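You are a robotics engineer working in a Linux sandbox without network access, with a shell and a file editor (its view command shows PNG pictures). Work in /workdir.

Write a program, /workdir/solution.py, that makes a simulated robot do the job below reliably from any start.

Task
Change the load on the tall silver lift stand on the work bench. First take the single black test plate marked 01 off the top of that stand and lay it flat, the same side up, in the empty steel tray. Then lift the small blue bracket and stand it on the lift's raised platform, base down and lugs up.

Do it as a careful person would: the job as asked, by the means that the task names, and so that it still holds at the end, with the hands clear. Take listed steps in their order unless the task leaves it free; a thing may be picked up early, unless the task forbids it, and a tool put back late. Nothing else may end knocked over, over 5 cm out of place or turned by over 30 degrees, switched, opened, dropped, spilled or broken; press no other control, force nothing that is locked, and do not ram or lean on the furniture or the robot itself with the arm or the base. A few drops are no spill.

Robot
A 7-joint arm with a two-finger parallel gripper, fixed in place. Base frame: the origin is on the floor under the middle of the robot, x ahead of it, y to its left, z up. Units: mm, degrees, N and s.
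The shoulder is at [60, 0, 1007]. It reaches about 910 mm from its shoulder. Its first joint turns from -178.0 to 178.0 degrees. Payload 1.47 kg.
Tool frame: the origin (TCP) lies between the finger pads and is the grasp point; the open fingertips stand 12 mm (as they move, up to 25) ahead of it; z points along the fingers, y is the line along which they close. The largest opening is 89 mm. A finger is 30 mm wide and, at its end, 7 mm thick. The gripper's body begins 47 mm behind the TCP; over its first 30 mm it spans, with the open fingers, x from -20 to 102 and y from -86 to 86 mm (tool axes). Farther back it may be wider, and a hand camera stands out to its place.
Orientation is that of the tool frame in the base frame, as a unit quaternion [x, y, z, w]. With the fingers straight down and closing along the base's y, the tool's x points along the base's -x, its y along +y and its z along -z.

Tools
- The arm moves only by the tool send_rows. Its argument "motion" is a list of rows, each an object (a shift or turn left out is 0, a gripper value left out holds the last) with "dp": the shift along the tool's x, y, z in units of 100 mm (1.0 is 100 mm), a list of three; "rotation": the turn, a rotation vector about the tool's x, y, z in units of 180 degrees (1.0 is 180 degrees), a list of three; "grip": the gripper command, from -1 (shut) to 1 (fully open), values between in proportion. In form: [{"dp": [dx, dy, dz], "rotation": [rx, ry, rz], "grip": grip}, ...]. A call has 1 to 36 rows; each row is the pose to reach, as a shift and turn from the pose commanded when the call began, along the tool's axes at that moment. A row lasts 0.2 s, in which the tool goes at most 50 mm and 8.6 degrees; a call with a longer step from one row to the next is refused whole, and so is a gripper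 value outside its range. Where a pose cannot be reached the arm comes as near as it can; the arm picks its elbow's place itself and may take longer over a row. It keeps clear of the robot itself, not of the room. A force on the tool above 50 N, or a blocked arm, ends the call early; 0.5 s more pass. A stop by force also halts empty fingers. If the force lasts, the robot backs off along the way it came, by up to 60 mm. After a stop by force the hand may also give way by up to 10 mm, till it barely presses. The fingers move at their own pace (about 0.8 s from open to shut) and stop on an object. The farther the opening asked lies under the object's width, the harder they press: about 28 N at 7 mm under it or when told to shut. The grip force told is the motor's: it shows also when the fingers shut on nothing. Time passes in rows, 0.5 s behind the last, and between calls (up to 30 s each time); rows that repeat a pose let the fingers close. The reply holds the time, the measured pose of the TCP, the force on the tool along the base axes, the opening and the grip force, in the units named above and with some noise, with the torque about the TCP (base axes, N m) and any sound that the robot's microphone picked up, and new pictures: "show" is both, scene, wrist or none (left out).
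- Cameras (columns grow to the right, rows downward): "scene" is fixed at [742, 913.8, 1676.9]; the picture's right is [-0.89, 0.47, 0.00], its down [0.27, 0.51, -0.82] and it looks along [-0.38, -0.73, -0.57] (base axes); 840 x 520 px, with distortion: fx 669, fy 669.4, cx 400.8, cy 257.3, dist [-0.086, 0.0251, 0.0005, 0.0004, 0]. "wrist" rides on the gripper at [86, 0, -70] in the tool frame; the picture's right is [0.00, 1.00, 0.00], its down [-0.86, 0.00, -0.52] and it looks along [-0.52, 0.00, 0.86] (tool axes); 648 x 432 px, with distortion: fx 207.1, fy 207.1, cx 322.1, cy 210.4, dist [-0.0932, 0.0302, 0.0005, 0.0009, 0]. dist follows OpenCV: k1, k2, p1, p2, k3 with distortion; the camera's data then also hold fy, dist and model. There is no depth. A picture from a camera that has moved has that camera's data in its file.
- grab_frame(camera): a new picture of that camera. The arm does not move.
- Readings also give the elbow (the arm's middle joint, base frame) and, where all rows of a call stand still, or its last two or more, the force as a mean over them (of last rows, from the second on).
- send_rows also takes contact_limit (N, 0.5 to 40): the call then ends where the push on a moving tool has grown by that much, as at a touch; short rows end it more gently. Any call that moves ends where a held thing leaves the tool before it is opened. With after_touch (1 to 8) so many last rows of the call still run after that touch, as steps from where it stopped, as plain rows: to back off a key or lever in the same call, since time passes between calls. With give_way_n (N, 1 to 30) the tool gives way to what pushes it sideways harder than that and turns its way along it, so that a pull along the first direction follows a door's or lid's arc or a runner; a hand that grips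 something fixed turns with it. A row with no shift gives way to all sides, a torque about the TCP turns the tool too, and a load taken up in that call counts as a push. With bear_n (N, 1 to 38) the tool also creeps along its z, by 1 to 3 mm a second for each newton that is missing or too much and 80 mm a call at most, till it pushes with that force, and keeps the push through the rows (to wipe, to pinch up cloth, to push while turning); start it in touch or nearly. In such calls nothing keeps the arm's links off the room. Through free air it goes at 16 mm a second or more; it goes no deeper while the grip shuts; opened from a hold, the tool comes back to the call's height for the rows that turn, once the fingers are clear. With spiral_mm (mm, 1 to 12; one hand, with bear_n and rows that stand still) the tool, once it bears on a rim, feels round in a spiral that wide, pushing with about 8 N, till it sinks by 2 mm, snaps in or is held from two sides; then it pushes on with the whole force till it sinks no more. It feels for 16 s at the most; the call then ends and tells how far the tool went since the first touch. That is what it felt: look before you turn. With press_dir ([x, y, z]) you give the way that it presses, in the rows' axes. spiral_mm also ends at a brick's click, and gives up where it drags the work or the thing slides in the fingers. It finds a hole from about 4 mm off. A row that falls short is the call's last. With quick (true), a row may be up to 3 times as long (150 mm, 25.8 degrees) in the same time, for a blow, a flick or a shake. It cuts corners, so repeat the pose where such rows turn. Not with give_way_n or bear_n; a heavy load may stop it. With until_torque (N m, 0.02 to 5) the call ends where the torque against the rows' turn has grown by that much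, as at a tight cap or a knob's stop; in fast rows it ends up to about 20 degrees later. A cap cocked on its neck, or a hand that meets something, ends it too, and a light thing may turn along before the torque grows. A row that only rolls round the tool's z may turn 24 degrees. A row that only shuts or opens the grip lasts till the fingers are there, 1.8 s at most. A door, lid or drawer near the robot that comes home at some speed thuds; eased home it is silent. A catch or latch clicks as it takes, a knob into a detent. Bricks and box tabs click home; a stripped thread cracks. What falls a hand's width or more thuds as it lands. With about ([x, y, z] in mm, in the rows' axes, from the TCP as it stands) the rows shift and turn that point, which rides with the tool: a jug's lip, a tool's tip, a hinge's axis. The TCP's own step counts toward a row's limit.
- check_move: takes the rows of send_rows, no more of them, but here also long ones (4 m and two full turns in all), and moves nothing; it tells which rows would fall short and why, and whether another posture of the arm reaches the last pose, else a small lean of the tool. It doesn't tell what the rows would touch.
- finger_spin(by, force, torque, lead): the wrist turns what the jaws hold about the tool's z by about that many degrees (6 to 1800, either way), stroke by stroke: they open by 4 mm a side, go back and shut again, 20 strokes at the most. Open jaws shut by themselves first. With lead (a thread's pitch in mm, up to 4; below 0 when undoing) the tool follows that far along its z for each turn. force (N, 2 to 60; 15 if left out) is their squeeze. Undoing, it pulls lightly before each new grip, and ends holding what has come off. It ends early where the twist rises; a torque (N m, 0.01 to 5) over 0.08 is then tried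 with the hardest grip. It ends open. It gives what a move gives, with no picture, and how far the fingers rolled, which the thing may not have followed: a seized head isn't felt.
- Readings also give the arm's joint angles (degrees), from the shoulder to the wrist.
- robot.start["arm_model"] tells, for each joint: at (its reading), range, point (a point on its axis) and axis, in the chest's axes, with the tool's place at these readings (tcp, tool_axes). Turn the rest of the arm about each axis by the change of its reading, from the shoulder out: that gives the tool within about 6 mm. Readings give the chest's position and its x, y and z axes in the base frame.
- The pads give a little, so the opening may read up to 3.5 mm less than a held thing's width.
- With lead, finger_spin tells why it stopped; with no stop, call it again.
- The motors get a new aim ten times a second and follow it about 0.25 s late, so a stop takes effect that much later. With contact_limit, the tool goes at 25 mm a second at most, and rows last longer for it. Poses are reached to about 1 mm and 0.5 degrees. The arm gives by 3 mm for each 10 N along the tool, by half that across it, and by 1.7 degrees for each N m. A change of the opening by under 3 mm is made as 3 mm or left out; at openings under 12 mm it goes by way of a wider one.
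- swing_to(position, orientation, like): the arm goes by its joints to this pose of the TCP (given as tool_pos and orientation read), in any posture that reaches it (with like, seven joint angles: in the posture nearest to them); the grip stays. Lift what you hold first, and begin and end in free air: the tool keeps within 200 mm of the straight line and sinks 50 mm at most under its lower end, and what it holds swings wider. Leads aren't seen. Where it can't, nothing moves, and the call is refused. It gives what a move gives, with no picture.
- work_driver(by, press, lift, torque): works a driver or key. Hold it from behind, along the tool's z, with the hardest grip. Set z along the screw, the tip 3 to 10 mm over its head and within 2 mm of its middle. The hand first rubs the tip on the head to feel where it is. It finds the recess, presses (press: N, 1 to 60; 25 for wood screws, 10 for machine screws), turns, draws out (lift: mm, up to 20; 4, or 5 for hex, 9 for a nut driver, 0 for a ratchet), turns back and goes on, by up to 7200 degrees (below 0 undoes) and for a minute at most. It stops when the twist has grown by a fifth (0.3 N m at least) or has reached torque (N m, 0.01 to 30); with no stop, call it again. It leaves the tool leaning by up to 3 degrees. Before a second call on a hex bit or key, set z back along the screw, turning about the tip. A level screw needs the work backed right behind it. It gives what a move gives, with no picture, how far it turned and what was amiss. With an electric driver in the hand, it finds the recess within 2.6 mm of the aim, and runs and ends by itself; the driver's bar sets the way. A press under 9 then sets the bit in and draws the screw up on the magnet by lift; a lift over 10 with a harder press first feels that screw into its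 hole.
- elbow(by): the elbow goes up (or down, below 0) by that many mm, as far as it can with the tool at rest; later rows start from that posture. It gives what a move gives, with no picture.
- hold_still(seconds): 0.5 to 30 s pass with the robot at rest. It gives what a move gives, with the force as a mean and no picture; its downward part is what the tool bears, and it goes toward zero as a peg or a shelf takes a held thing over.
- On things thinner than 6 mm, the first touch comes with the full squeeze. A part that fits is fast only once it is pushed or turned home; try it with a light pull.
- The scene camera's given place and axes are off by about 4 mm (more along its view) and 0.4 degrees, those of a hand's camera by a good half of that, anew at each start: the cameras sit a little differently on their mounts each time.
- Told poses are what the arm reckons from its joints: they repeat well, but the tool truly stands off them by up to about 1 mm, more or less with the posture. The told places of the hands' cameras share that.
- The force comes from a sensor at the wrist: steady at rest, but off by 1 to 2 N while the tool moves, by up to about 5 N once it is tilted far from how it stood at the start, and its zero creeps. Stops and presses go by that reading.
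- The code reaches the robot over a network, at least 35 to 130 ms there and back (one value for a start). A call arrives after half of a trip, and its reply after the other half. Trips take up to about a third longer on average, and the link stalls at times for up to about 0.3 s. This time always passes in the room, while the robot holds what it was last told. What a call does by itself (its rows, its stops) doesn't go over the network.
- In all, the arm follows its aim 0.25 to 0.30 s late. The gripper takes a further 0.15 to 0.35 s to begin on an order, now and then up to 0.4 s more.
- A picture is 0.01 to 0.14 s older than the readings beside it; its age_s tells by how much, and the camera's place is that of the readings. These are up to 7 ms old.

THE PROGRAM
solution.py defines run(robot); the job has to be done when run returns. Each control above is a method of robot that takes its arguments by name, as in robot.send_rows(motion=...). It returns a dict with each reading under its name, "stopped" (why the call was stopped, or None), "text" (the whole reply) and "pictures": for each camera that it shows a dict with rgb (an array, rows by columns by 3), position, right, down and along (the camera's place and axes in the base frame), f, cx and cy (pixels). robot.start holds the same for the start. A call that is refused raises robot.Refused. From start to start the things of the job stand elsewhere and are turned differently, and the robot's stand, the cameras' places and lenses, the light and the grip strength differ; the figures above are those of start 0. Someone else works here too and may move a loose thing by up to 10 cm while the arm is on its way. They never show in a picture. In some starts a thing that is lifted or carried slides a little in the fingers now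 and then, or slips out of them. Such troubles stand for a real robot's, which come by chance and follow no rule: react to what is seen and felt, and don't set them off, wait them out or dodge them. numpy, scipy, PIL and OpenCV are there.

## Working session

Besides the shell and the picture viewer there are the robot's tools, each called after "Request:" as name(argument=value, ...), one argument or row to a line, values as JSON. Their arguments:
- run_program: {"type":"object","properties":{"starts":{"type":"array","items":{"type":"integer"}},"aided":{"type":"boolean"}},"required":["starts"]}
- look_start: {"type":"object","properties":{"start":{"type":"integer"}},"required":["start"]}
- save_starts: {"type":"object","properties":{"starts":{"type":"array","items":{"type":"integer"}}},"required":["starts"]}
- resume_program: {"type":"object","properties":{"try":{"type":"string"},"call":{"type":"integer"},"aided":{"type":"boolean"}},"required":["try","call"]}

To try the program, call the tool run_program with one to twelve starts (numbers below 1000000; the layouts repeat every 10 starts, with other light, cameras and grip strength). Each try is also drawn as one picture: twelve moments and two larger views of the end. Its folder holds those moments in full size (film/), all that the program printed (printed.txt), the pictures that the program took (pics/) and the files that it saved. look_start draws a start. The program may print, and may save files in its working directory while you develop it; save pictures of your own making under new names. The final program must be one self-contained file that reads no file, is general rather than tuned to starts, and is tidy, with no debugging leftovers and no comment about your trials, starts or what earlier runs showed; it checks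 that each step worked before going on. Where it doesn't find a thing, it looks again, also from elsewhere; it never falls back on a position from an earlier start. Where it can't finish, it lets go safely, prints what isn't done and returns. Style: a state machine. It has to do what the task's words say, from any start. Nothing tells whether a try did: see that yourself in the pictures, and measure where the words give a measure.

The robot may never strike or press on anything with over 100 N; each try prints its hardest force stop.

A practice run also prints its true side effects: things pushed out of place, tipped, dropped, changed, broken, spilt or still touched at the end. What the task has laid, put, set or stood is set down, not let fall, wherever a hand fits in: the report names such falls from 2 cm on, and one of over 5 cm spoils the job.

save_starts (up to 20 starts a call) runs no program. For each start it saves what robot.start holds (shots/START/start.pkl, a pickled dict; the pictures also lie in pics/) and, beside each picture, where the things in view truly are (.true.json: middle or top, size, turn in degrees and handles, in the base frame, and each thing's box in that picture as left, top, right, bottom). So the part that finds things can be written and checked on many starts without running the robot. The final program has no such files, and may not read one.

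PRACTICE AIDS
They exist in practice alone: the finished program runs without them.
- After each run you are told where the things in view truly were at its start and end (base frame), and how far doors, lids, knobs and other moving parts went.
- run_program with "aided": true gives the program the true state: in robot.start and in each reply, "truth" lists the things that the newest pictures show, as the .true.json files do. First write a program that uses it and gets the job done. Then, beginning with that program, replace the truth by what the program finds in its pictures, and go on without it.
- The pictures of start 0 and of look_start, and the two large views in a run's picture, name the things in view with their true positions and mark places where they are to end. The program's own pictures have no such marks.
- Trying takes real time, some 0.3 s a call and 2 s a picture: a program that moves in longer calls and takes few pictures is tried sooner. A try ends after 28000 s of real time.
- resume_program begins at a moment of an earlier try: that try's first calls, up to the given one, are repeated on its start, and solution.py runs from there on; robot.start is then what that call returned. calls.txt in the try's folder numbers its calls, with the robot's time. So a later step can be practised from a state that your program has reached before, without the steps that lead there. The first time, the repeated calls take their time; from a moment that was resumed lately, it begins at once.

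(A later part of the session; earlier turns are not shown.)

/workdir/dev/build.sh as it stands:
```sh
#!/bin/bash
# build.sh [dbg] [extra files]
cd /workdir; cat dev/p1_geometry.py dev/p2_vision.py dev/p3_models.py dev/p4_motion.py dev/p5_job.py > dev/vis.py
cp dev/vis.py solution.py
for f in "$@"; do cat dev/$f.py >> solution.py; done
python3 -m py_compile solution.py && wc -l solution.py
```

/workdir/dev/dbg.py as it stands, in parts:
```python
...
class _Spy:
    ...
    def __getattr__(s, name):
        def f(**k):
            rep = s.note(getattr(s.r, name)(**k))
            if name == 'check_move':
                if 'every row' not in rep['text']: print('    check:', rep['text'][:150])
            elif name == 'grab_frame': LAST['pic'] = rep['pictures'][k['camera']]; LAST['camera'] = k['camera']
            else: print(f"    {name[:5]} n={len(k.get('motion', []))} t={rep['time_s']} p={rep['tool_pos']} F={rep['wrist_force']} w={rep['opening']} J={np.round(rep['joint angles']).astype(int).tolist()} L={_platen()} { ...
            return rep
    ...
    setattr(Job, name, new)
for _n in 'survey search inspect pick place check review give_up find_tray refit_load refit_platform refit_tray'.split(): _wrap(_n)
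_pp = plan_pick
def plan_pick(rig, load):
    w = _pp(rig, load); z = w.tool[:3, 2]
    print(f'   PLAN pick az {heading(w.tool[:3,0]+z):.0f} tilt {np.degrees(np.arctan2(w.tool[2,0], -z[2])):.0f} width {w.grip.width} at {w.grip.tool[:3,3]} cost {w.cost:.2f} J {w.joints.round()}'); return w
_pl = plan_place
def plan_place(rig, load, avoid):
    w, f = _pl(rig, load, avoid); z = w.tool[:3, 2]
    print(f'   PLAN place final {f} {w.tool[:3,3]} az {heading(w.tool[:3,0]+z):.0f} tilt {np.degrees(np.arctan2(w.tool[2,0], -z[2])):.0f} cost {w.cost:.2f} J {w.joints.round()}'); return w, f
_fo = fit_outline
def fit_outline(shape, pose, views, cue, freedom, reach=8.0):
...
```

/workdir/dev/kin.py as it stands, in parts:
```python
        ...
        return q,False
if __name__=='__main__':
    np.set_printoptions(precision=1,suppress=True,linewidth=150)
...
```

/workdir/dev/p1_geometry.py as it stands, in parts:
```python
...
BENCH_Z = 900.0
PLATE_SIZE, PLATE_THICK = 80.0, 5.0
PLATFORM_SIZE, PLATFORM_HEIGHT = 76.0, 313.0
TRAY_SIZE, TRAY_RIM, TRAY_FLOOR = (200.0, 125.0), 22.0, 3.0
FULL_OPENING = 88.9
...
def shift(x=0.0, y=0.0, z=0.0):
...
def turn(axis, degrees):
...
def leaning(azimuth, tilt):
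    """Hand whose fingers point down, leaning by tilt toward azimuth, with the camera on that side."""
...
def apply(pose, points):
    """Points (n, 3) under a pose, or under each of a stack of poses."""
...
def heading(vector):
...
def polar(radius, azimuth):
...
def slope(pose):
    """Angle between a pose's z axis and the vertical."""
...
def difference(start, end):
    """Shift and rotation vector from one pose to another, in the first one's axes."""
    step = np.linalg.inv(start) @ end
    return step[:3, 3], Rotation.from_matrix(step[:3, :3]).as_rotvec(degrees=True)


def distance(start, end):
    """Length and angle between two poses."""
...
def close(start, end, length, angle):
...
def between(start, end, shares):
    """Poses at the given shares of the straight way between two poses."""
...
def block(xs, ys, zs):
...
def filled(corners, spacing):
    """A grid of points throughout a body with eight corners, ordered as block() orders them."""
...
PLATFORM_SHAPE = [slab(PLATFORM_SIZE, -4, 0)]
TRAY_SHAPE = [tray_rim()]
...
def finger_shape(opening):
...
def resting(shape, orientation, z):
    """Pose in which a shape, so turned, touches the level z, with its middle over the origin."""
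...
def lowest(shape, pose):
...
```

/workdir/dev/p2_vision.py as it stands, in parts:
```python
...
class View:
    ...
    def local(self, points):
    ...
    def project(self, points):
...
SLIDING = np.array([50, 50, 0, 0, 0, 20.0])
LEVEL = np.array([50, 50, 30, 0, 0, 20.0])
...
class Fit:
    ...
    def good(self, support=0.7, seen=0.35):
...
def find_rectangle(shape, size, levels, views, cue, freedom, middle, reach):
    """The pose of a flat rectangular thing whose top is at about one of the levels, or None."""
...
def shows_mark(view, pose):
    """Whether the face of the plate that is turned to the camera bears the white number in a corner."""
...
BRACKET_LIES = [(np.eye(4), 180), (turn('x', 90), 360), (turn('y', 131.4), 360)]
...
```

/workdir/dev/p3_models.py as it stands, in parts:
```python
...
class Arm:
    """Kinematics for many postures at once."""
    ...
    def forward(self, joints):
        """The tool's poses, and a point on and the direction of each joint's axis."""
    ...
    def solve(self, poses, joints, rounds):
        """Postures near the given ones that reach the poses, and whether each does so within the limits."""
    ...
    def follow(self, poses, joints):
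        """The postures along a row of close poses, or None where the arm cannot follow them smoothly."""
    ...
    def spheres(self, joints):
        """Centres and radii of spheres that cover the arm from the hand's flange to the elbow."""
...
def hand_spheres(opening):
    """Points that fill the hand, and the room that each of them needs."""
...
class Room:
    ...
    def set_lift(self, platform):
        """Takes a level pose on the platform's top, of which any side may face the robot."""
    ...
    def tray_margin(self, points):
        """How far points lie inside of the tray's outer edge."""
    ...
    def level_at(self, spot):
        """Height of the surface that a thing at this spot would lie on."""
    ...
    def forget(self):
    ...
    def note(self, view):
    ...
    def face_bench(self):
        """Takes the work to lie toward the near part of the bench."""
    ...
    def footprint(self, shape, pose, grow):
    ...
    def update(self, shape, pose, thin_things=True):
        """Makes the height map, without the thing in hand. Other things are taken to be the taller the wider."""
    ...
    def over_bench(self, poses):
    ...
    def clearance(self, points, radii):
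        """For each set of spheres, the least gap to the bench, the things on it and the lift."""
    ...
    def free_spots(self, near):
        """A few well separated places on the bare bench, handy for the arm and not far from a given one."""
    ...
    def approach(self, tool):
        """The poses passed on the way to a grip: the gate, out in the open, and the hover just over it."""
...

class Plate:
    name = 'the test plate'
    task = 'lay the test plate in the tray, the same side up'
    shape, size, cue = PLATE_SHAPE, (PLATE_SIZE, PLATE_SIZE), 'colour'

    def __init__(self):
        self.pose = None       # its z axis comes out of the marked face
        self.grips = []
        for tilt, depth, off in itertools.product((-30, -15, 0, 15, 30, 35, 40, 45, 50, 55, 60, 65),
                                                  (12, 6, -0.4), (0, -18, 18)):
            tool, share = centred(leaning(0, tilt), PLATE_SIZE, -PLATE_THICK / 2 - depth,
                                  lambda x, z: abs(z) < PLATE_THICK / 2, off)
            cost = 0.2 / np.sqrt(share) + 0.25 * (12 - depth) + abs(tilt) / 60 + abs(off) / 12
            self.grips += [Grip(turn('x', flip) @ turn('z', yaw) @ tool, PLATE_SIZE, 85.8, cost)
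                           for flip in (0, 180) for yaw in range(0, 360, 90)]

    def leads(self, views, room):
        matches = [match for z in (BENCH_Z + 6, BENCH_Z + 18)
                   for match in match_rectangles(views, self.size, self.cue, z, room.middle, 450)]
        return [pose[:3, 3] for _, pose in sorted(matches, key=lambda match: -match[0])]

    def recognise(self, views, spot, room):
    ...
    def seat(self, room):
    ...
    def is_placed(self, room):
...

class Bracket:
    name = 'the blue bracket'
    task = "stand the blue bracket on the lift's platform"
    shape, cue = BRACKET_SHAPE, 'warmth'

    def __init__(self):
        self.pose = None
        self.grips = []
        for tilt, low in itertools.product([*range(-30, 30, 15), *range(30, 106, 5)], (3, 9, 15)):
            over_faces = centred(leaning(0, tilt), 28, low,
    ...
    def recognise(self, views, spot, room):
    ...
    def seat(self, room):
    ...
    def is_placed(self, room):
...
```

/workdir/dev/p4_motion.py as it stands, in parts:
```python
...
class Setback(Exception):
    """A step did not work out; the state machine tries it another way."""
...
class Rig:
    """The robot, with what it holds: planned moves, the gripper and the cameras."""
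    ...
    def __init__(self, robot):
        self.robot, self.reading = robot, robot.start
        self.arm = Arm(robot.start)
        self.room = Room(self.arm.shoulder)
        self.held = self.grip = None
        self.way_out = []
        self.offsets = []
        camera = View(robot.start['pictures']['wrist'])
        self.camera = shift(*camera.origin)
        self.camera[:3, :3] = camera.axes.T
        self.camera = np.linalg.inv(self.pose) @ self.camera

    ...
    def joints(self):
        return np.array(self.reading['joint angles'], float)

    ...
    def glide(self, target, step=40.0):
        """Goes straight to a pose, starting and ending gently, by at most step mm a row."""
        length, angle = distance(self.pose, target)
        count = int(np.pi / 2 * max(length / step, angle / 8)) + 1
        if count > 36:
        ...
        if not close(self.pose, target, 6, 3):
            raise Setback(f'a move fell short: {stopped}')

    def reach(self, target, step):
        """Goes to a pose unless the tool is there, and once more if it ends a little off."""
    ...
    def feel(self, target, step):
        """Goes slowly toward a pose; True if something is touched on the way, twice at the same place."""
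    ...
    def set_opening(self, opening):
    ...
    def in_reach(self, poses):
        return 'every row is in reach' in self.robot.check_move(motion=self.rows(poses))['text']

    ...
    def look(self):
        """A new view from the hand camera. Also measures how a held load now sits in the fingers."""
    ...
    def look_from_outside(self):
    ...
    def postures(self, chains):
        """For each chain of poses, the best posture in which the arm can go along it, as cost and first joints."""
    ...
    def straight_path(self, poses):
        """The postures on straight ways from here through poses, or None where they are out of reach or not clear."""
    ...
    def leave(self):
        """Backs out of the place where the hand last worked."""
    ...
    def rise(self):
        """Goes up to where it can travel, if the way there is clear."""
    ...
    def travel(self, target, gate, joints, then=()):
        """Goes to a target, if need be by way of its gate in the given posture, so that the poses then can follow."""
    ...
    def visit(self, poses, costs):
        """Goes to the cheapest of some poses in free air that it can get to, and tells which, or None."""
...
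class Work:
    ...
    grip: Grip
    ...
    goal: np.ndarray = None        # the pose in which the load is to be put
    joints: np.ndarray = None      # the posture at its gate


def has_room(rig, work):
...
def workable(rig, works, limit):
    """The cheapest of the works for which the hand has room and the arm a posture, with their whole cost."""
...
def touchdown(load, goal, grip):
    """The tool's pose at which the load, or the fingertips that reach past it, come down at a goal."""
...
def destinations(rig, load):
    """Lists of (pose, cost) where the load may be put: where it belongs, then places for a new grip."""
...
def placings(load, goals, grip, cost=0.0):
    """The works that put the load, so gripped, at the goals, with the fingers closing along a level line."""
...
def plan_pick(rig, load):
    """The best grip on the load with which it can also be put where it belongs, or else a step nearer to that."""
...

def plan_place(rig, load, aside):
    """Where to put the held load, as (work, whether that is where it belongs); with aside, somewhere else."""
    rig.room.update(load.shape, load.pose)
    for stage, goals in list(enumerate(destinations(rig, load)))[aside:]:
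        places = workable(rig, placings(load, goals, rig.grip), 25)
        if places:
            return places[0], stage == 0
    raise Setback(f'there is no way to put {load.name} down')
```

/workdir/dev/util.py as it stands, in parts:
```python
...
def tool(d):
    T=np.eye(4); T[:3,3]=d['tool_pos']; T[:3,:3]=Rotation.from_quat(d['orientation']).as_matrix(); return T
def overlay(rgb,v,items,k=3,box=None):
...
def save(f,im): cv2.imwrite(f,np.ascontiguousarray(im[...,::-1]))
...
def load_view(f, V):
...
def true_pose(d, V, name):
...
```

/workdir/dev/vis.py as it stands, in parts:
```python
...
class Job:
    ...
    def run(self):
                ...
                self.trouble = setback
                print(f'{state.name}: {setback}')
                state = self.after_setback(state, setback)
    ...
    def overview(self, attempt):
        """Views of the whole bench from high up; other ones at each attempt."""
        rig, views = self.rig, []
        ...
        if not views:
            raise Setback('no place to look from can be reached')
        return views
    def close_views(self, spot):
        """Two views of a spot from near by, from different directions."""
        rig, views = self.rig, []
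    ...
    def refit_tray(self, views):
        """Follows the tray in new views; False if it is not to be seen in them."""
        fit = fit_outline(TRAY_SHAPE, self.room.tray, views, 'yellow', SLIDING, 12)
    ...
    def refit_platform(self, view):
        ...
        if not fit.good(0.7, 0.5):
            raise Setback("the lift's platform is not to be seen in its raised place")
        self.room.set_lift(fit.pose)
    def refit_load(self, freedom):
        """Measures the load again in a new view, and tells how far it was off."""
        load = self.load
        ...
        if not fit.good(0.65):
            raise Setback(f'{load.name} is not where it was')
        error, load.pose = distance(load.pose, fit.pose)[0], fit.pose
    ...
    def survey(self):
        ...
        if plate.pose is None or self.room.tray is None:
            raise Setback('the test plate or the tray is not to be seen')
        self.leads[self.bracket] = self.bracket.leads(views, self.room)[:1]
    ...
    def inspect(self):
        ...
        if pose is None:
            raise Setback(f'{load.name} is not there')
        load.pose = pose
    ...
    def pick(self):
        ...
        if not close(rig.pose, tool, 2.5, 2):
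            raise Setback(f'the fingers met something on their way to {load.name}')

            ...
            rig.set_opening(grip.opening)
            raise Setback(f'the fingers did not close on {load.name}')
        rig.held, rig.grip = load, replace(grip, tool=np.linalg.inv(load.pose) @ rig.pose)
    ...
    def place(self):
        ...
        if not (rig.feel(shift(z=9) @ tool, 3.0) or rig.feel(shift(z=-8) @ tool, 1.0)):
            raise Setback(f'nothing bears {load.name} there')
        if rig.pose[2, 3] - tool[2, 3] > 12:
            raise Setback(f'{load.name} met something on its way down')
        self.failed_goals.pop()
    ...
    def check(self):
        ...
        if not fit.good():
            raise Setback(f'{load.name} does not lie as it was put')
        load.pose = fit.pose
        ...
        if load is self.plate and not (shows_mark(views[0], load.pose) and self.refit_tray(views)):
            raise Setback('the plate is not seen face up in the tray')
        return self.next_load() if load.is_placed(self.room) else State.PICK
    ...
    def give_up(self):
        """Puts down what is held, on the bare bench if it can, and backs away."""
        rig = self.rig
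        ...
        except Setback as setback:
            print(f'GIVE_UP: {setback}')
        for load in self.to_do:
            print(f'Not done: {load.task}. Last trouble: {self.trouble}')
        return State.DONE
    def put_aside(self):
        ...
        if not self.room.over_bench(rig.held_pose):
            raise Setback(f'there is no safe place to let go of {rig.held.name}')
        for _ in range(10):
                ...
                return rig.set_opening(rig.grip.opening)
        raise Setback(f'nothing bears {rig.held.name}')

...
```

```bash
cd /workdir && cat > dev/p5_job.py <<'EOF'
# ---------------------------------------------------------------- the job

class State(Enum):
    SURVEY = auto()        # find the lift, with the plate on it, and the tray
    SEARCH = auto()        # look over the bench for the load
    INSPECT = auto()       # look at it closely
    PICK = auto()
    CARRY = auto()         # bring it over its place, or over a place for a new grip
    FIND_TRAY = auto()     # the tray is not under the held plate
    LOWER = auto()         # set it down by feel and let go
    CHECK = auto()         # see that it lies where it belongs
    REVIEW = auto()        # see that both loads are still in place
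    GIVE_UP = auto()
    DONE = auto()


class Job:
    TRIES = {State.SURVEY: 8, State.SEARCH: 10, State.INSPECT: 120, State.PICK: 50, State.CARRY: 50,
             State.FIND_TRAY: 10, State.REVIEW: 4}
    # Pairs of places high over the bench: azimuth from straight toward the work, and radius.
    LOOKOUTS = [[(-14, 360), (14, 360)], [(-30, 400), (0, 310)], [(28, 400), (-4, 420)], [(-55, 400), (-22, 330)]]

    def __init__(self, robot):
        self.rig = Rig(robot)
        self.room = self.rig.room
        self.plate, self.bracket = Plate(), Bracket()
        self.to_do = [self.plate, self.bracket]
        self.work = None           # the picking or putting that is under way
        self.misses = 0            # setbacks with the load in this grip
        self.tray_stayed = False   # a second search found the tray in the same place
        self.reviewed = False
        self.tries = dict.fromkeys(State, 0)
        self.trouble = None

        views = [self.rig.view(picture) for picture in robot.start['pictures'].values()]
        for view in views:
            self.room.note(view)
        self.room.face_bench()
        self.room.forget()
        self.bracket.leads = self.bracket.sightings(views, self.room)[:1]

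    @property
    def load(self):
        return self.to_do[0]

    def run(self):
        state = State.SURVEY
        while state is not State.DONE:
            self.tries[state] += 1
            if self.tries[state] > self.TRIES.get(state, np.inf):
                state = State.GIVE_UP
            try:
                state = getattr(self, state.name.lower())()
            except Setback as setback:
                self.trouble = setback
                print(f'{state.name}: {setback}')
                state = self.after_setback(state, setback)

    def after_setback(self, state, setback):
        rig, work, self.work = self.rig, self.work, None
        if isinstance(setback, Dropped):
            pose, rig.held = rig.held_pose, None
            self.load.leads = [self.room.lift[:3, 3]] * self.room.at_lift(pose) + [np.r_[pose[:2, 3], BENCH_Z]]
            return State.INSPECT
        if state not in (State.PICK, State.CARRY, State.LOWER, State.CHECK):
            return state
        if work is not None:
            self.room.mishaps.append(work.tool)
        if rig.held:
            self.misses += 1
            return State.CARRY
        self.load.leads = [self.load.pose[:3, 3]]
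        return State.INSPECT

    # ------------------------------------------------------------ looking

    def overview(self, attempt):
        """Views of the whole bench from high up; other ones at each attempt."""
        rig, room, views = self.rig, self.room, []
        now = heading(rig.pose[:3, 3] - room.shoulder) - room.facing
        tilts = (15, 25, 5) if rig.held else (40, 30, 50)
        for azimuth, radius in sorted(self.LOOKOUTS[attempt % len(self.LOOKOUTS)], key=lambda at: abs(at[0] - now)):
            place = shift(*room.shoulder[:2] + polar(radius, room.facing + azimuth), BENCH_Z + 470)
            if rig.visit([place @ leaning(room.facing + azimuth / 2, tilt) for tilt in tilts], [0, 2, 2]) is not None:
                if not rig.held:
                    rig.set_opening(FULL_OPENING)
                views.append(rig.look())
        if not views:
            raise Setback('no place to look from can be reached')
        return views

    def close_views(self, spot):
        """Two views of a spot from near by, from different directions."""
        rig, views = self.rig, []
        outward = heading(spot - self.room.shoulder)
        poses, costs = [], []
        for azimuth, tilt, away in itertools.product(range(-90, 91, 30), (0, 15, 35, 50, 65, 80), (210, 300)):
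            camera = leaning(outward + azimuth, tilt) @ rig.camera
            camera[:3, 3] = spot - away * camera[:3, 2]
            poses.append(camera @ np.linalg.inv(rig.camera))
            costs.append(abs(azimuth) / 120 + abs(tilt - 31) / 40 + (away - 210) / 60)
        directions = (np.array(poses) @ rig.camera)[:, :3, 2]
        for _ in range(2):
            chosen = rig.visit(poses, costs)
            if chosen is None:
                raise Setback('no place to look from can be reached')
            rig.set_opening(FULL_OPENING)
            views.append(rig.look())
            costs = costs + 10 * (directions @ directions[chosen] > np.cos(np.radians(25)))
        return views

    def spot_tray(self, views, middle, reach):
        pose = find_rectangle(TRAY_SHAPE, TRAY_SIZE, [BENCH_Z + TRAY_RIM], views, 'yellow', SLIDING, middle, reach)
        if pose is not None:
            self.room.tray = pose
        return pose is not None

    def refit_tray(self, views):
        """Follows the tray in new views; False if it is not to be seen in them."""
        fit = fit_outline(TRAY_SHAPE, self.room.tray, views, 'yellow', SLIDING, 12)
        if not fit.good(0.78, 0.15):
            return self.spot_tray(views, self.room.tray[:3, 3], 260)
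        self.room.tray = fit.pose
        return True

    def refit_platform(self, view):
        fit = fit_outline(PLATFORM_SHAPE, self.room.lift, [view], 'colour', LEVEL)
        if not fit.good(0.7, 0.5):
            raise Setback("the lift's platform is not to be seen in its raised place")
        self.room.set_lift(fit.pose)

    def refit_load(self, freedom):
        """Measures the load again in a new view, and tells how far it was off."""
        load = self.load
        fit = fit_outline(load.shape, load.pose, [self.rig.look()], load.cue, freedom, 12)
        if not fit.good(0.65):
            self.work = None
            raise Setback(f'{load.name} is not where it was')
        error, load.pose = distance(load.pose, fit.pose)[0], fit.pose
        if load is self.plate and not load.handled:
            self.room.set_lift(load.pose @ shift(z=-PLATE_THICK / 2))
        return error

    # ------------------------------------------------------------ states

    def survey(self):
        room, plate = self.room, self.plate
        views = self.overview(self.tries[State.SURVEY] - 1)
        levels = BENCH_Z + PLATFORM_HEIGHT + PLATE_THICK + np.array([-10, 0, 10])
        pose = find_rectangle(plate.shape, plate.size, levels, views, plate.cue, LEVEL,
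                              room.shoulder[:2] + polar(620, room.facing), 340)
        if pose is not None:
            plate.pose = pose
            room.set_lift(pose @ shift(z=-PLATE_THICK / 2))
        if not self.spot_tray(views, room.middle, 500):
            self.spot_tray([self.rig.look_from_outside()], room.middle, 500)
        if plate.pose is None or room.tray is None:
            raise Setback('the test plate or the tray is not to be seen')
        self.bracket.leads = self.bracket.sightings(views, room)[:1] or self.bracket.leads
        return State.PICK

    def search(self):
        load = self.load
        self.room.forget()
        views = self.overview(self.tries[State.SEARCH] - 1)
        self.refit_tray(views)
        for spot in load.sightings(views, self.room) + load.sightings([self.rig.look_from_outside()], self.room):
            if len(load.leads) < 3 and all(np.linalg.norm(spot - other) > 70 for other in load.leads):
                load.leads.append(spot)
        if load.handled:
            load.leads.insert(1, self.room.lift[:3, 3])
        return State.INSPECT

    def inspect(self):
        load = self.load
        if load is self.plate and not load.handled:
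            return State.SURVEY
        if not load.leads:
            return State.SEARCH
        spot = load.leads.pop(0)
        views = self.close_views(spot)
        if self.room.tray_margin(spot[None])[0] > -80:
            self.refit_tray(views)
        pose = load.recognise(views, spot, self.room)
        if pose is None:
            raise Setback(f'{load.name} is not there')
        load.pose = pose
        if np.linalg.norm(pose[:2, 3] - spot[:2]) > 45:
            load.leads.insert(0, pose[:3, 3])
            return State.INSPECT
        if not load.is_placed(self.room):
            return State.PICK
        # What has fallen into its place is set down anew, if the fingers can get at it.
        load.reseatings += not load.set_down
        return self.next_load() if load.set_down or load.reseatings > 4 else State.PICK

    def pick(self):
        rig, room, load = self.rig, self.room, self.load
        work = self.work = plan_pick(rig, load)
        grip = work.grip
        gate, hover = room.approach(work.tool)
        at_lift = room.at_lift(work.tool)
        rig.travel(gate if at_lift else hover, gate, work.joints, then=[hover, work.tool])
        rig.set_opening(grip.opening)
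        if at_lift:
            self.refit_load(SLIDING)
            rig.way_out = [gate]
        for _ in range(3):
            rig.reach(room.approach(load.pose @ grip.tool)[1], 25.0)
            if self.refit_load(LEVEL if at_lift and load is self.plate else SLIDING) < 4:
                break

        tool = load.pose @ grip.tool
        gate, hover = room.approach(tool)
        rig.reach(hover, 10.0)
        rig.way_out = [hover, gate] if at_lift else [hover]
        if not rig.feel(between(hover, tool, [0.4])[0], 4.0):
            rig.feel(tool, 2.0)
        if not close(rig.pose, tool, 2.5, 2):
            raise Setback(f'the fingers met something on their way to {load.name}')

        load.handled, load.set_down, self.reviewed = True, False, False
        rig.set_opening(0)
        if abs(rig.opening - grip.width + 0.5) > 3.5:
            rig.set_opening(grip.opening)
            raise Setback(f'the fingers did not close on {load.name}')
        rig.held, rig.grip = load, replace(grip, tool=np.linalg.inv(load.pose) @ rig.pose)
        self.misses = 0
        if load.is_placed(room):
            self.work = replace(work, tool=rig.pose, goal=load.pose, final=True)
            rig.glide(shift(z=12) @ rig.pose, 4.0)
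            return State.LOWER
        rig.glide(rig.way_out.pop(0), 8.0)
        rig.leave()
        return State.CARRY

    def carry(self):
        rig, room, load = self.rig, self.room, self.load
        work = self.work = plan_place(rig, load, aside=self.misses > 2)
        gate, hover = room.approach(work.tool)
        at_lift = room.at_lift(work.tool)
        rig.travel(gate if at_lift else hover, gate, work.joints, then=[hover, work.tool])
        if not at_lift:
            rig.way_out = [hover]
            rig.feel(shift(z=30) @ work.tool, 5.0)

        view, goal = rig.look(), work.goal
        if work.final:
            in_seat = np.linalg.inv(load.seat(room)) @ goal
            if at_lift:
                self.refit_platform(view)
            elif not (self.refit_tray([view]) or self.tray_stayed):
                return State.FIND_TRAY
            goal, self.tray_stayed = load.seat(room) @ in_seat, False
        tool = touchdown(load, goal, rig.grip)
        if not close(tool, work.tool, 15, 12):
            return State.CARRY

        self.work = replace(work, tool=tool, goal=goal)
        gate, hover = room.approach(tool)
        rig.way_out = [gate] if at_lift else [hover]
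        rig.reach(hover if at_lift else shift(z=30) @ tool, 20.0)
        rig.way_out = [hover, gate] if at_lift else [hover]
        return State.LOWER

    def find_tray(self):
        before = self.room.tray
        self.rig.leave()
        if not (self.refit_tray([self.rig.look()]) or self.refit_tray([self.rig.look_from_outside()])
                or self.spot_tray(self.overview(self.tries[State.FIND_TRAY] - 1), before[:3, 3], 450)):
            raise Setback('the tray is not to be seen')
        self.tray_stayed = distance(before, self.room.tray)[0] < 5
        return State.CARRY

    def lower(self):
        rig, load, work = self.rig, self.load, self.work
        if not (rig.feel(shift(z=9) @ work.tool, 3.0) or rig.feel(shift(z=-8) @ work.tool, 1.0)):
            raise Setback(f'nothing bears {load.name} there')
        if work.final and rig.pose[2, 3] - work.tool[2, 3] > 12:
            raise Setback(f'{load.name} met something on its way down')
        load.pose, load.set_down, load.leads = work.goal, work.final, [work.goal[:3, 3]]
        rig.held = self.work = None
        rig.set_opening(rig.grip.opening)
        return State.CHECK if work.final else State.INSPECT

    def check(self):
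        rig, load, views = self.rig, self.load, []
        while rig.way_out:
            rig.glide(rig.way_out.pop(0), 15.0 if views else 8.0)
            views.append(rig.look())
        fit = fit_outline(load.shape, load.pose, views, load.cue, LEVEL if len(views) > 1 else SLIDING, 12)
        if not fit.good():
            raise Setback(f'{load.name} does not lie as it was put')
        load.pose = fit.pose
        if load is self.plate and not (shows_mark(views[0], load.pose) and self.refit_tray(views)):
            raise Setback('the plate is not seen face up in the tray')
        if not load.is_placed(self.room):
            raise Setback(f'{load.name} is not where it belongs')
        return self.next_load()

    def next_load(self):
        self.to_do.pop(0)
        if self.to_do:
            return State.INSPECT
        return State.DONE if self.reviewed else State.REVIEW

    def review(self):
        views = self.overview(self.tries[State.REVIEW] - 1)
        self.refit_tray(views)
        self.reviewed = True
        for load in (self.plate, self.bracket):
            fit = fit_outline(load.shape, load.pose, views, load.cue, SLIDING, 3)
            if not (fit.good() and close(fit.pose, load.pose, 10, 15) and load.is_placed(self.room)):
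                self.to_do.append(load)
                load.leads = [load.pose[:3, 3]]
        return State.INSPECT if self.to_do else State.DONE

    def give_up(self):
        """Puts down what is held, on the bare bench if it can, and backs away."""
        rig = self.rig
        try:
            rig.leave()
            if rig.held:
                self.put_aside()
            rig.rise()
        except Setback as setback:
            print(f'GIVE_UP: {setback}')
        for load in self.to_do:
            print(f'Not done: {load.task}. Last trouble: {self.trouble}')
        return State.DONE

    def put_aside(self):
        rig = self.rig
        for spot in self.room.free_spots(rig.pose[:3, 3]):
            over = shift(*spot + (0, 0, 110) - rig.pose[:3, 3]) @ rig.pose
            if rig.straight_path([over]) is not None and rig.in_reach([over]):
                rig.glide(over)
                break
        if not self.room.over_bench(rig.held_pose):
            raise Setback(f'there is no safe place to let go of {rig.held.name}')
        for _ in range(10):
            if rig.feel(shift(z=-60) @ rig.pose, 2.0):
                rig.held = None
                return rig.set_opening(rig.grip.opening)
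        raise Setback(f'nothing bears {rig.held.name}')


def run(robot):
    Job(robot).run()
EOF
python3 - <<'EOF'
def edit(p, pairs):
    s=open(p).read()
    for a,b in pairs:
        assert s.count(a)>=1,(p,s.count(a),a)
        s=s.replace(a,b)
    open(p,'w').write(s)
edit('/workdir/dev/p3_models.py',[
("""class Plate:
""",'''class Load:
    """What is known of a thing that is to be moved."""

    def __init__(self):
        self.pose = None
        self.grips = []
        self.leads = []            # places to look for it, the likeliest first
        self.handled = False       # the fingers have closed on it
        self.set_down = False      # it was last let go of where it belongs
        self.reseatings = 0        # how often it was found there without that


class Plate(Load):
    """Its origin is its middle, and its z axis comes out of the marked face."""
'''),
("""        self.pose = None       # its z axis comes out of the marked face
        self.grips = []
""","        super().__init__()\n"),
("""class Bracket:
""",'''class Bracket(Load):
    """Its origin is the middle of its base's underside; x runs along the base and z toward the lugs."""
'''),
("""        self.pose = None
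        self.grips = []
        for tilt, low""","""        super().__init__()
        for tilt, low"""),
("def leads(self, views, room)","def sightings(self, views, room)"),
])
edit('/workdir/dev/p4_motion.py',[
("""    joints: np.ndarray = None      # the posture at its gate
""","""    joints: np.ndarray = None      # the posture at its gate
    final: bool = False            # the goal is where the load belongs
"""),
('''    """Where to put the held load, as (work, whether that is where it belongs); with aside, somewhere else."""
    rig.room.update(load.shape, load.pose)
    for stage, goals in list(enumerate(destinations(rig, load)))[aside:]:
        places = workable(rig, placings(load, goals, rig.grip), 25)
        if places:
            return places[0], stage == 0
''','''    """The best work that puts the held load down; with aside, not where it belongs."""
    rig.room.update(load.shape, load.pose)
    for stage, goals in enumerate(destinations(rig, load)):
        places = [] if aside and stage == 0 else workable(rig, placings(load, goals, rig.grip), 25)
        if places:
            return replace(places[0], final=stage == 0)
'''),
])
edit('/workdir/dev/dbg.py',[
("inspect pick place check","inspect pick carry lower check"),
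("def plan_place(rig, load, avoid):\n    w, f = _pl(rig, load, avoid); z","def plan_place(rig, load, aside):\n    w = _pl(rig, load, aside); f = w.final; z"),
("J {w.joints.round()}'); return w, f","J {w.joints.round()}'); return w"),
("            rep = s.note(getattr(s.r, name)(**k))\n","            try: rep = s.note(getattr(s.r, name)(**k))\n            except s.Refused as e: print('    REFUSED', name, e); raise\n"),
])
EOF
cd /workdir; dev/build.sh dbg
```

```text
1568 solution.py
```

```bash
cd /workdir && cat > dev/sim.py <<'EOF'
"""Offline check of the planning only: kinematic stand-in for the robot, vision replaced by the given poses."""
import sys, io, contextlib; sys.path.insert(0,'/workdir/dev')
import os; os.environ['OMP_NUM_THREADS']='1'; os.environ['OPENBLAS_NUM_THREADS']='1'
from util import *; import vis as V
cv2.setNumThreads(1)
RUNS={0:'010_start0',1:'011_start1',2:'011_start2',4:'010_start4',5:'010_start5',6:'010_start6',7:'011_start7',8:'011_start8',9:'011_start9'}
W={}
class Refused(Exception): pass
class Fake:
    Refused=Refused
    def __init__(s,st):
        s.start=st; s.arm=V.Arm(st); s.J=np.array(st['joint angles'],float); s.w=88.7; s.held=None; s.t=0; s.worst=(99,''); s.off=0; s.swings=0
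    def T(s): return s.arm.forward(s.J[None])[0][0]
    def rep(s,stopped=None,text=''):
        T=s.T(); return {'tool_pos':T[:3,3].tolist(),'orientation':Rotation.from_matrix(T[:3,:3]).as_quat().tolist(),'joint angles':s.J.tolist(),'opening':s.w,'stopped':stopped,'text':text,'pictures':s.start['pictures']}
    def poses(s,motion):
        T=s.T(); out=[]
        for r in motion:
            D=V.shift(*100*np.array(r.get('dp',(0,0,0)),float)); D[:3,:3]=Rotation.from_rotvec(np.pi*np.array(r.get('rotation',(0,0,0)),float)).as_matrix(); out.append(T@D)
        return out
    def watch(s):
        T=s.T(); room=s.job.room; pts,rad=V.hand_spheres(round(s.w)); items=[('hand',V.apply(T,pts),0)]
        c,r=s.arm.spheres(s.J[None]); items.append(('arm',c[0],r))
        if s.held:
            W[s.held]=T@s.rel; sh=SH[s.held]; items.append(('load',V.apply(W[s.held],np.vstack(sh+[V.filled(sh[0],10)]))+(0,0,2),0))
            s.off+=not room.over_bench(W[s.held])
        for n,p,r in items:
            g=room.clearance(p,r)
            if g<s.worst[0]: s.worst=(round(float(g),1),n,s.state,np.round(T[:3,3]).tolist())
    def send_rows(s,motion,contact_limit=None):
        if 'grip' in motion[0]:
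            w=(motion[0]['grip']+1)/2*88.9; s.t+=1.5
            if w<1:
                n=min(('plate','bracket'),key=lambda n:np.linalg.norm((W[n]-s.T())[:3,3])); s.held=n; s.rel=np.linalg.inv(s.T())@W[n]; s.w=80 if n=='plate' else 28.5
            else:
                s.w=w
                if s.held:
                    P=W[s.held]; lev=s.job.room.level_at(P[:3,3]); sl=V.slope(P); xy=P[:2,3].copy()
                    if s.held=='plate':
                        if sl>45: xy-=45*P[:2,2]/np.linalg.norm(P[:2,2]); yaw=V.heading(P[:3,2])
                        else: yaw=V.heading(P[:3,0])
                        W['plate']=V.shift(*xy,lev+2.5)@V.turn('z',yaw)
                    else: W['bracket']=V.shift(*xy,lev)@V.turn('z',V.heading(P[:3,1])-90)
                    s.held=None
            return s.rep()
        s.t+=0.6
        for P in s.poses(motion):
            J,ok=s.arm.solve(P[None],s.J[None],10); s.t+=0.2
            if V.distance(s.arm.forward(J)[0][0],P)[0]>4 or abs(J[0]-s.J).max()>120: return s.rep('fell short')
            if contact_limit and s.held:
                H=P@s.rel
                if min(V.lowest(SH[s.held],H),V.lowest(V.finger_shape(s.w),P))<s.job.room.level_at(H[:3,3])-0.3: return s.rep('force')
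            s.J=J[0]; s.watch()
        return s.rep()
    def check_move(s,motion):
        ps=[s.T()]+s.poses(motion); steps=[]
        for a,b in zip(ps,ps[1:]):
            l,an=V.distance(a,b); steps+=list(V.between(a,b,np.linspace(0,1,int(max(l/30,an/8))+2)))
        return s.rep(text='every row is in reach' if s.arm.follow(steps,s.J) is not None else 'no')
    def swing_to(s,position,orientation,like):
        s.t+=1.6; s.swings+=1
        for J in np.linspace(s.J,np.array(like),8): s.J=J; s.watch()
        return s.rep()
    def grab_frame(s,camera): return s.rep()
SH={'plate':V.PLATE_SHAPE,'bracket':V.BRACKET_SHAPE}
def which(shape): return 'plate' if shape is V.PLATE_SHAPE else 'bracket' if shape is V.BRACKET_SHAPE else 'tray' if shape is V.TRAY_SHAPE else 'lift'
V.fit_outline=lambda shape,pose,*a,**k: V.Fit(pose if which(shape)=='lift' or V.close(pose,W[which(shape)],2,400) else W[which(shape)],1,1)
V.Rig.look=lambda s:None; V.shows_mark=lambda *a:True
V.Plate.recognise=lambda s,*a:W['plate']; V.Bracket.recognise=lambda s,*a:W['bracket']
def scenario(L,name=None,pose=None,verbose=False):
    st=pickle.load(open(f'/workdir/shots/{L}/start.pkl','rb')); f=Fake(st); job=f.job=V.Job(f); room=job.room
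    vs=[load_view(p,V) for p in sorted(glob.glob(f'/workdir/runs/{RUNS[L]}/v_*.pkl'))[:8]]
    for d,v in vs: room.note(v)
    d=vs[2][0]; W.update(plate=true_pose(d,V,'plate'),tray=true_pose(d,V,'tray'),bracket=true_pose(d,V,'bracket'))
    job.plate.pose=W['plate']; room.set_lift(W['plate']@V.shift(z=-2.5)); room.tray=W['tray']; W['lift']=room.lift
    state=V.State.PICK; job.bracket.leads=[W['bracket'][:3,3]]
    if name:
        if name=='bracket': room.bare|=room.footprint(V.BRACKET_SHAPE,W['bracket'],25); job.to_do=[job.bracket]; W['plate']=job.plate.pose=W['tray']@V.shift(z=5.5); job.plate.handled=True
        else: job.to_do=[job.plate]
        room.update(V.PLATE_SHAPE,W['plate'])
        pose=pose(room)
        if pose is None: return None
        W[name]=pose; job.load.handled=True; job.load.leads=[pose[:3,3]]; state=V.State.INSPECT; job.reviewed=True
        job.review=lambda:V.State.DONE
    f.J=job.rig.postures((V.shift(*room.shoulder[:2]+V.polar(380,room.facing),1330)@V.leaning(room.facing,35))[None,None])[1][0]; job.rig.reading=f.rep()
    job.TRIES=dict(job.TRIES); job.TRIES.update({V.State.PICK:6,V.State.CARRY:8,V.State.INSPECT:14,V.State.SEARCH:0})
    log=[]; t0=time.process_time()
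    while state is not V.State.DONE:
        job.tries[state]+=1; f.state=state.name
        if job.tries[state]>job.TRIES.get(state,1e9): log.append('GAVE UP'); break
        try:
            s0=state; state=getattr(job,state.name.lower())()
            if verbose: print(s0.name,np.round(f.T()[:3,3]),np.round(f.J),'swings',f.swings)
        except V.Setback as e:
            log.append(f'{state.name}: {e}'); state=job.after_setback(state,e)
            if verbose: print(log[-1],np.round(f.T()[:3,3]),np.round(f.J))
    return dict(ok=not job.to_do,picks=job.tries[V.State.PICK],t=round(f.t),cpu=round(time.process_time()-t0,1),swings=f.swings,off=f.off,worst=f.worst,log=sorted(set(log)))
def case(seed):
    r=np.random.default_rng(seed); L=int(r.choice(list(RUNS))); name=['plate','bracket'][seed%2]; info={}
    def pose(room):
        for _ in range(200):
            kind=r.choice(['lift','tray','any'],p=[.4,.15,.45])
            p=(room.lift@np.r_[r.uniform(-200,20),r.uniform(-150,150),0,1] if kind=='lift' else room.tray@np.r_[r.uniform(-70,70),r.uniform(-35,35),0,1] if kind=='tray'
               else np.r_[room.shoulder[:2]+V.polar(r.uniform(230,620),room.facing+r.uniform(-55,45)),0,1])[:3]*(1,1,0)+(0,0,900)
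            lie=[np.eye(4),V.turn('x',180)][r.integers(2)] if name=='plate' else V.BRACKET_LIES[r.integers(3)][0]
            P=V.shift(*p[:2])@V.resting(SH[name],V.turn('z',r.uniform(0,360))@lie,room.level_at(p))
            pts=V.apply(P,np.vstack(SH[name]+[V.filled(SH[name][0],6)]))
            if room.clearance(pts,0)>-0.5 and room.over_bench(P):
                q=np.linalg.inv(room.lift)@P
                info.update(kind=str(kind),rel=np.round(q[:2,3]).tolist(),yaw=round(V.heading(q[:3,0])),slope=round(V.slope(P)),r=round(np.linalg.norm((P[:3,3]-room.shoulder)[:2]))); return P
    return L,name,pose,info
if __name__=='__main__':
    if sys.argv[1]=='plain':
        for L in RUNS: print(L,scenario(L),flush=True)
    elif sys.argv[1]=='one':
        L,name,pose,info=case(int(sys.argv[2])); print(scenario(L,name,pose,True),info)
    else:
        for seed in range(int(sys.argv[1]),int(sys.argv[2])):
            L,name,pose,info=case(seed); res=scenario(L,name,pose); print(seed,L,name,info,res,flush=True)
EOF
python3 dev/sim.py plain
```

```text
0 {'ok': True, 'picks': 2, 't': 84, 'cpu': 8.4, 'swings': 0, 'off': 0, 'worst': (0.1, 'hand', 'LOWER', [341.0, 347.0, 925.0]), 'log': []}
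1 {'ok': True, 'picks': 2, 't': 91, 'cpu': 8.3, 'swings': 6, 'off': 0, 'worst': (0.1, 'hand', 'LOWER', [224.0, 284.0, 924.0]), 'log': []}
2 {'ok': True, 'picks': 2, 't': 80, 'cpu': 7.7, 'swings': 0, 'off': 0, 'worst': (0.1, 'hand', 'LOWER', [314.0, 298.0, 924.0]), 'log': []}
4 {'ok': True, 'picks': 2, 't': 83, 'cpu': 8.5, 'swings': 0, 'off': 0, 'worst': (0.1, 'hand', 'LOWER', [389.0, 439.0, 924.0]), 'log': []}
5 {'ok': True, 'picks': 2, 't': 82, 'cpu': 8.2, 'swings': 0, 'off': 0, 'worst': (-7.4, 'arm', 'LOWER', [317.0, 367.0, 932.0]), 'log': []}
6 {'ok': True, 'picks': 2, 't': 90, 'cpu': 8.7, 'swings': 6, 'off': 0, 'worst': (0.1, 'hand', 'LOWER', [190.0, 363.0, 924.0]), 'log': []}
7 {'ok': True, 'picks': 2, 't': 85, 'cpu': 7.7, 'swings': 0, 'off': 0, 'worst': (0.1, 'hand', 'LOWER', [303.0, 256.0, 924.0]), 'log': []}
8 {'ok': True, 'picks': 2, 't': 89, 'cpu': 8.4, 'swings': 0, 'off': 0, 'worst': (0.1, 'hand', 'LOWER', [222.0, 418.0, 925.0]), 'log': []}
9 {'ok': True, 'picks': 2, 't': 90, 'cpu': 7.3, 'swings': 6, 'off': 0, 'worst': (0.1, 'hand', 'LOWER', [300.0, 342.0, 924.0]), 'log': []}
```

```bash
cd /workdir && cat > /tmp/t5.py <<'EOF'
import sys; sys.path.insert(0,'/workdir/dev'); from util import *; import vis as V
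ims=[]
for f in ('runs/011_start2/v_004.pkl','runs/011_start2/v_006.pkl','runs/011_start2/v_010.pkl','runs/011_start2/v_012.pkl'):
    d,v=load_view(f,V); sh=[V.block(*zip(lo,hi)) for lo,hi in V.LIFT_BOXES]
    rgb=np.array(d['pic']['rgb'])
    cols=[(255,0,255),(255,255,0),(0,255,255),(255,128,0),(255,0,0),(0,0,255)]
    im=cv2.resize((255*(rgb/255.)**.65).astype(np.uint8),None,fx=2,fy=2,interpolation=cv2.INTER_CUBIC)
    for s,c in zip(sh,cols):
        for a in range(8):
            for b in range(a+1,8):
                if bin(a^b).count('1')==1:
                    P=V.apply(d['lift'],np.linspace(s[a],s[b],20)); P=P[v.local(P)[:,2]>20]
                    if len(P)>1: cv2.polylines(im,[(v.project(P)*2+.5).astype(np.int32)],False,c,1,cv2.LINE_AA)
    ims.append(im[:700,250:1050])
save('/tmp/a.png',np.vstack([np.hstack(ims[:2]),np.hstack(ims[2:])]))
EOF
python3 /tmp/t5.py
```

```text
(no output)
```

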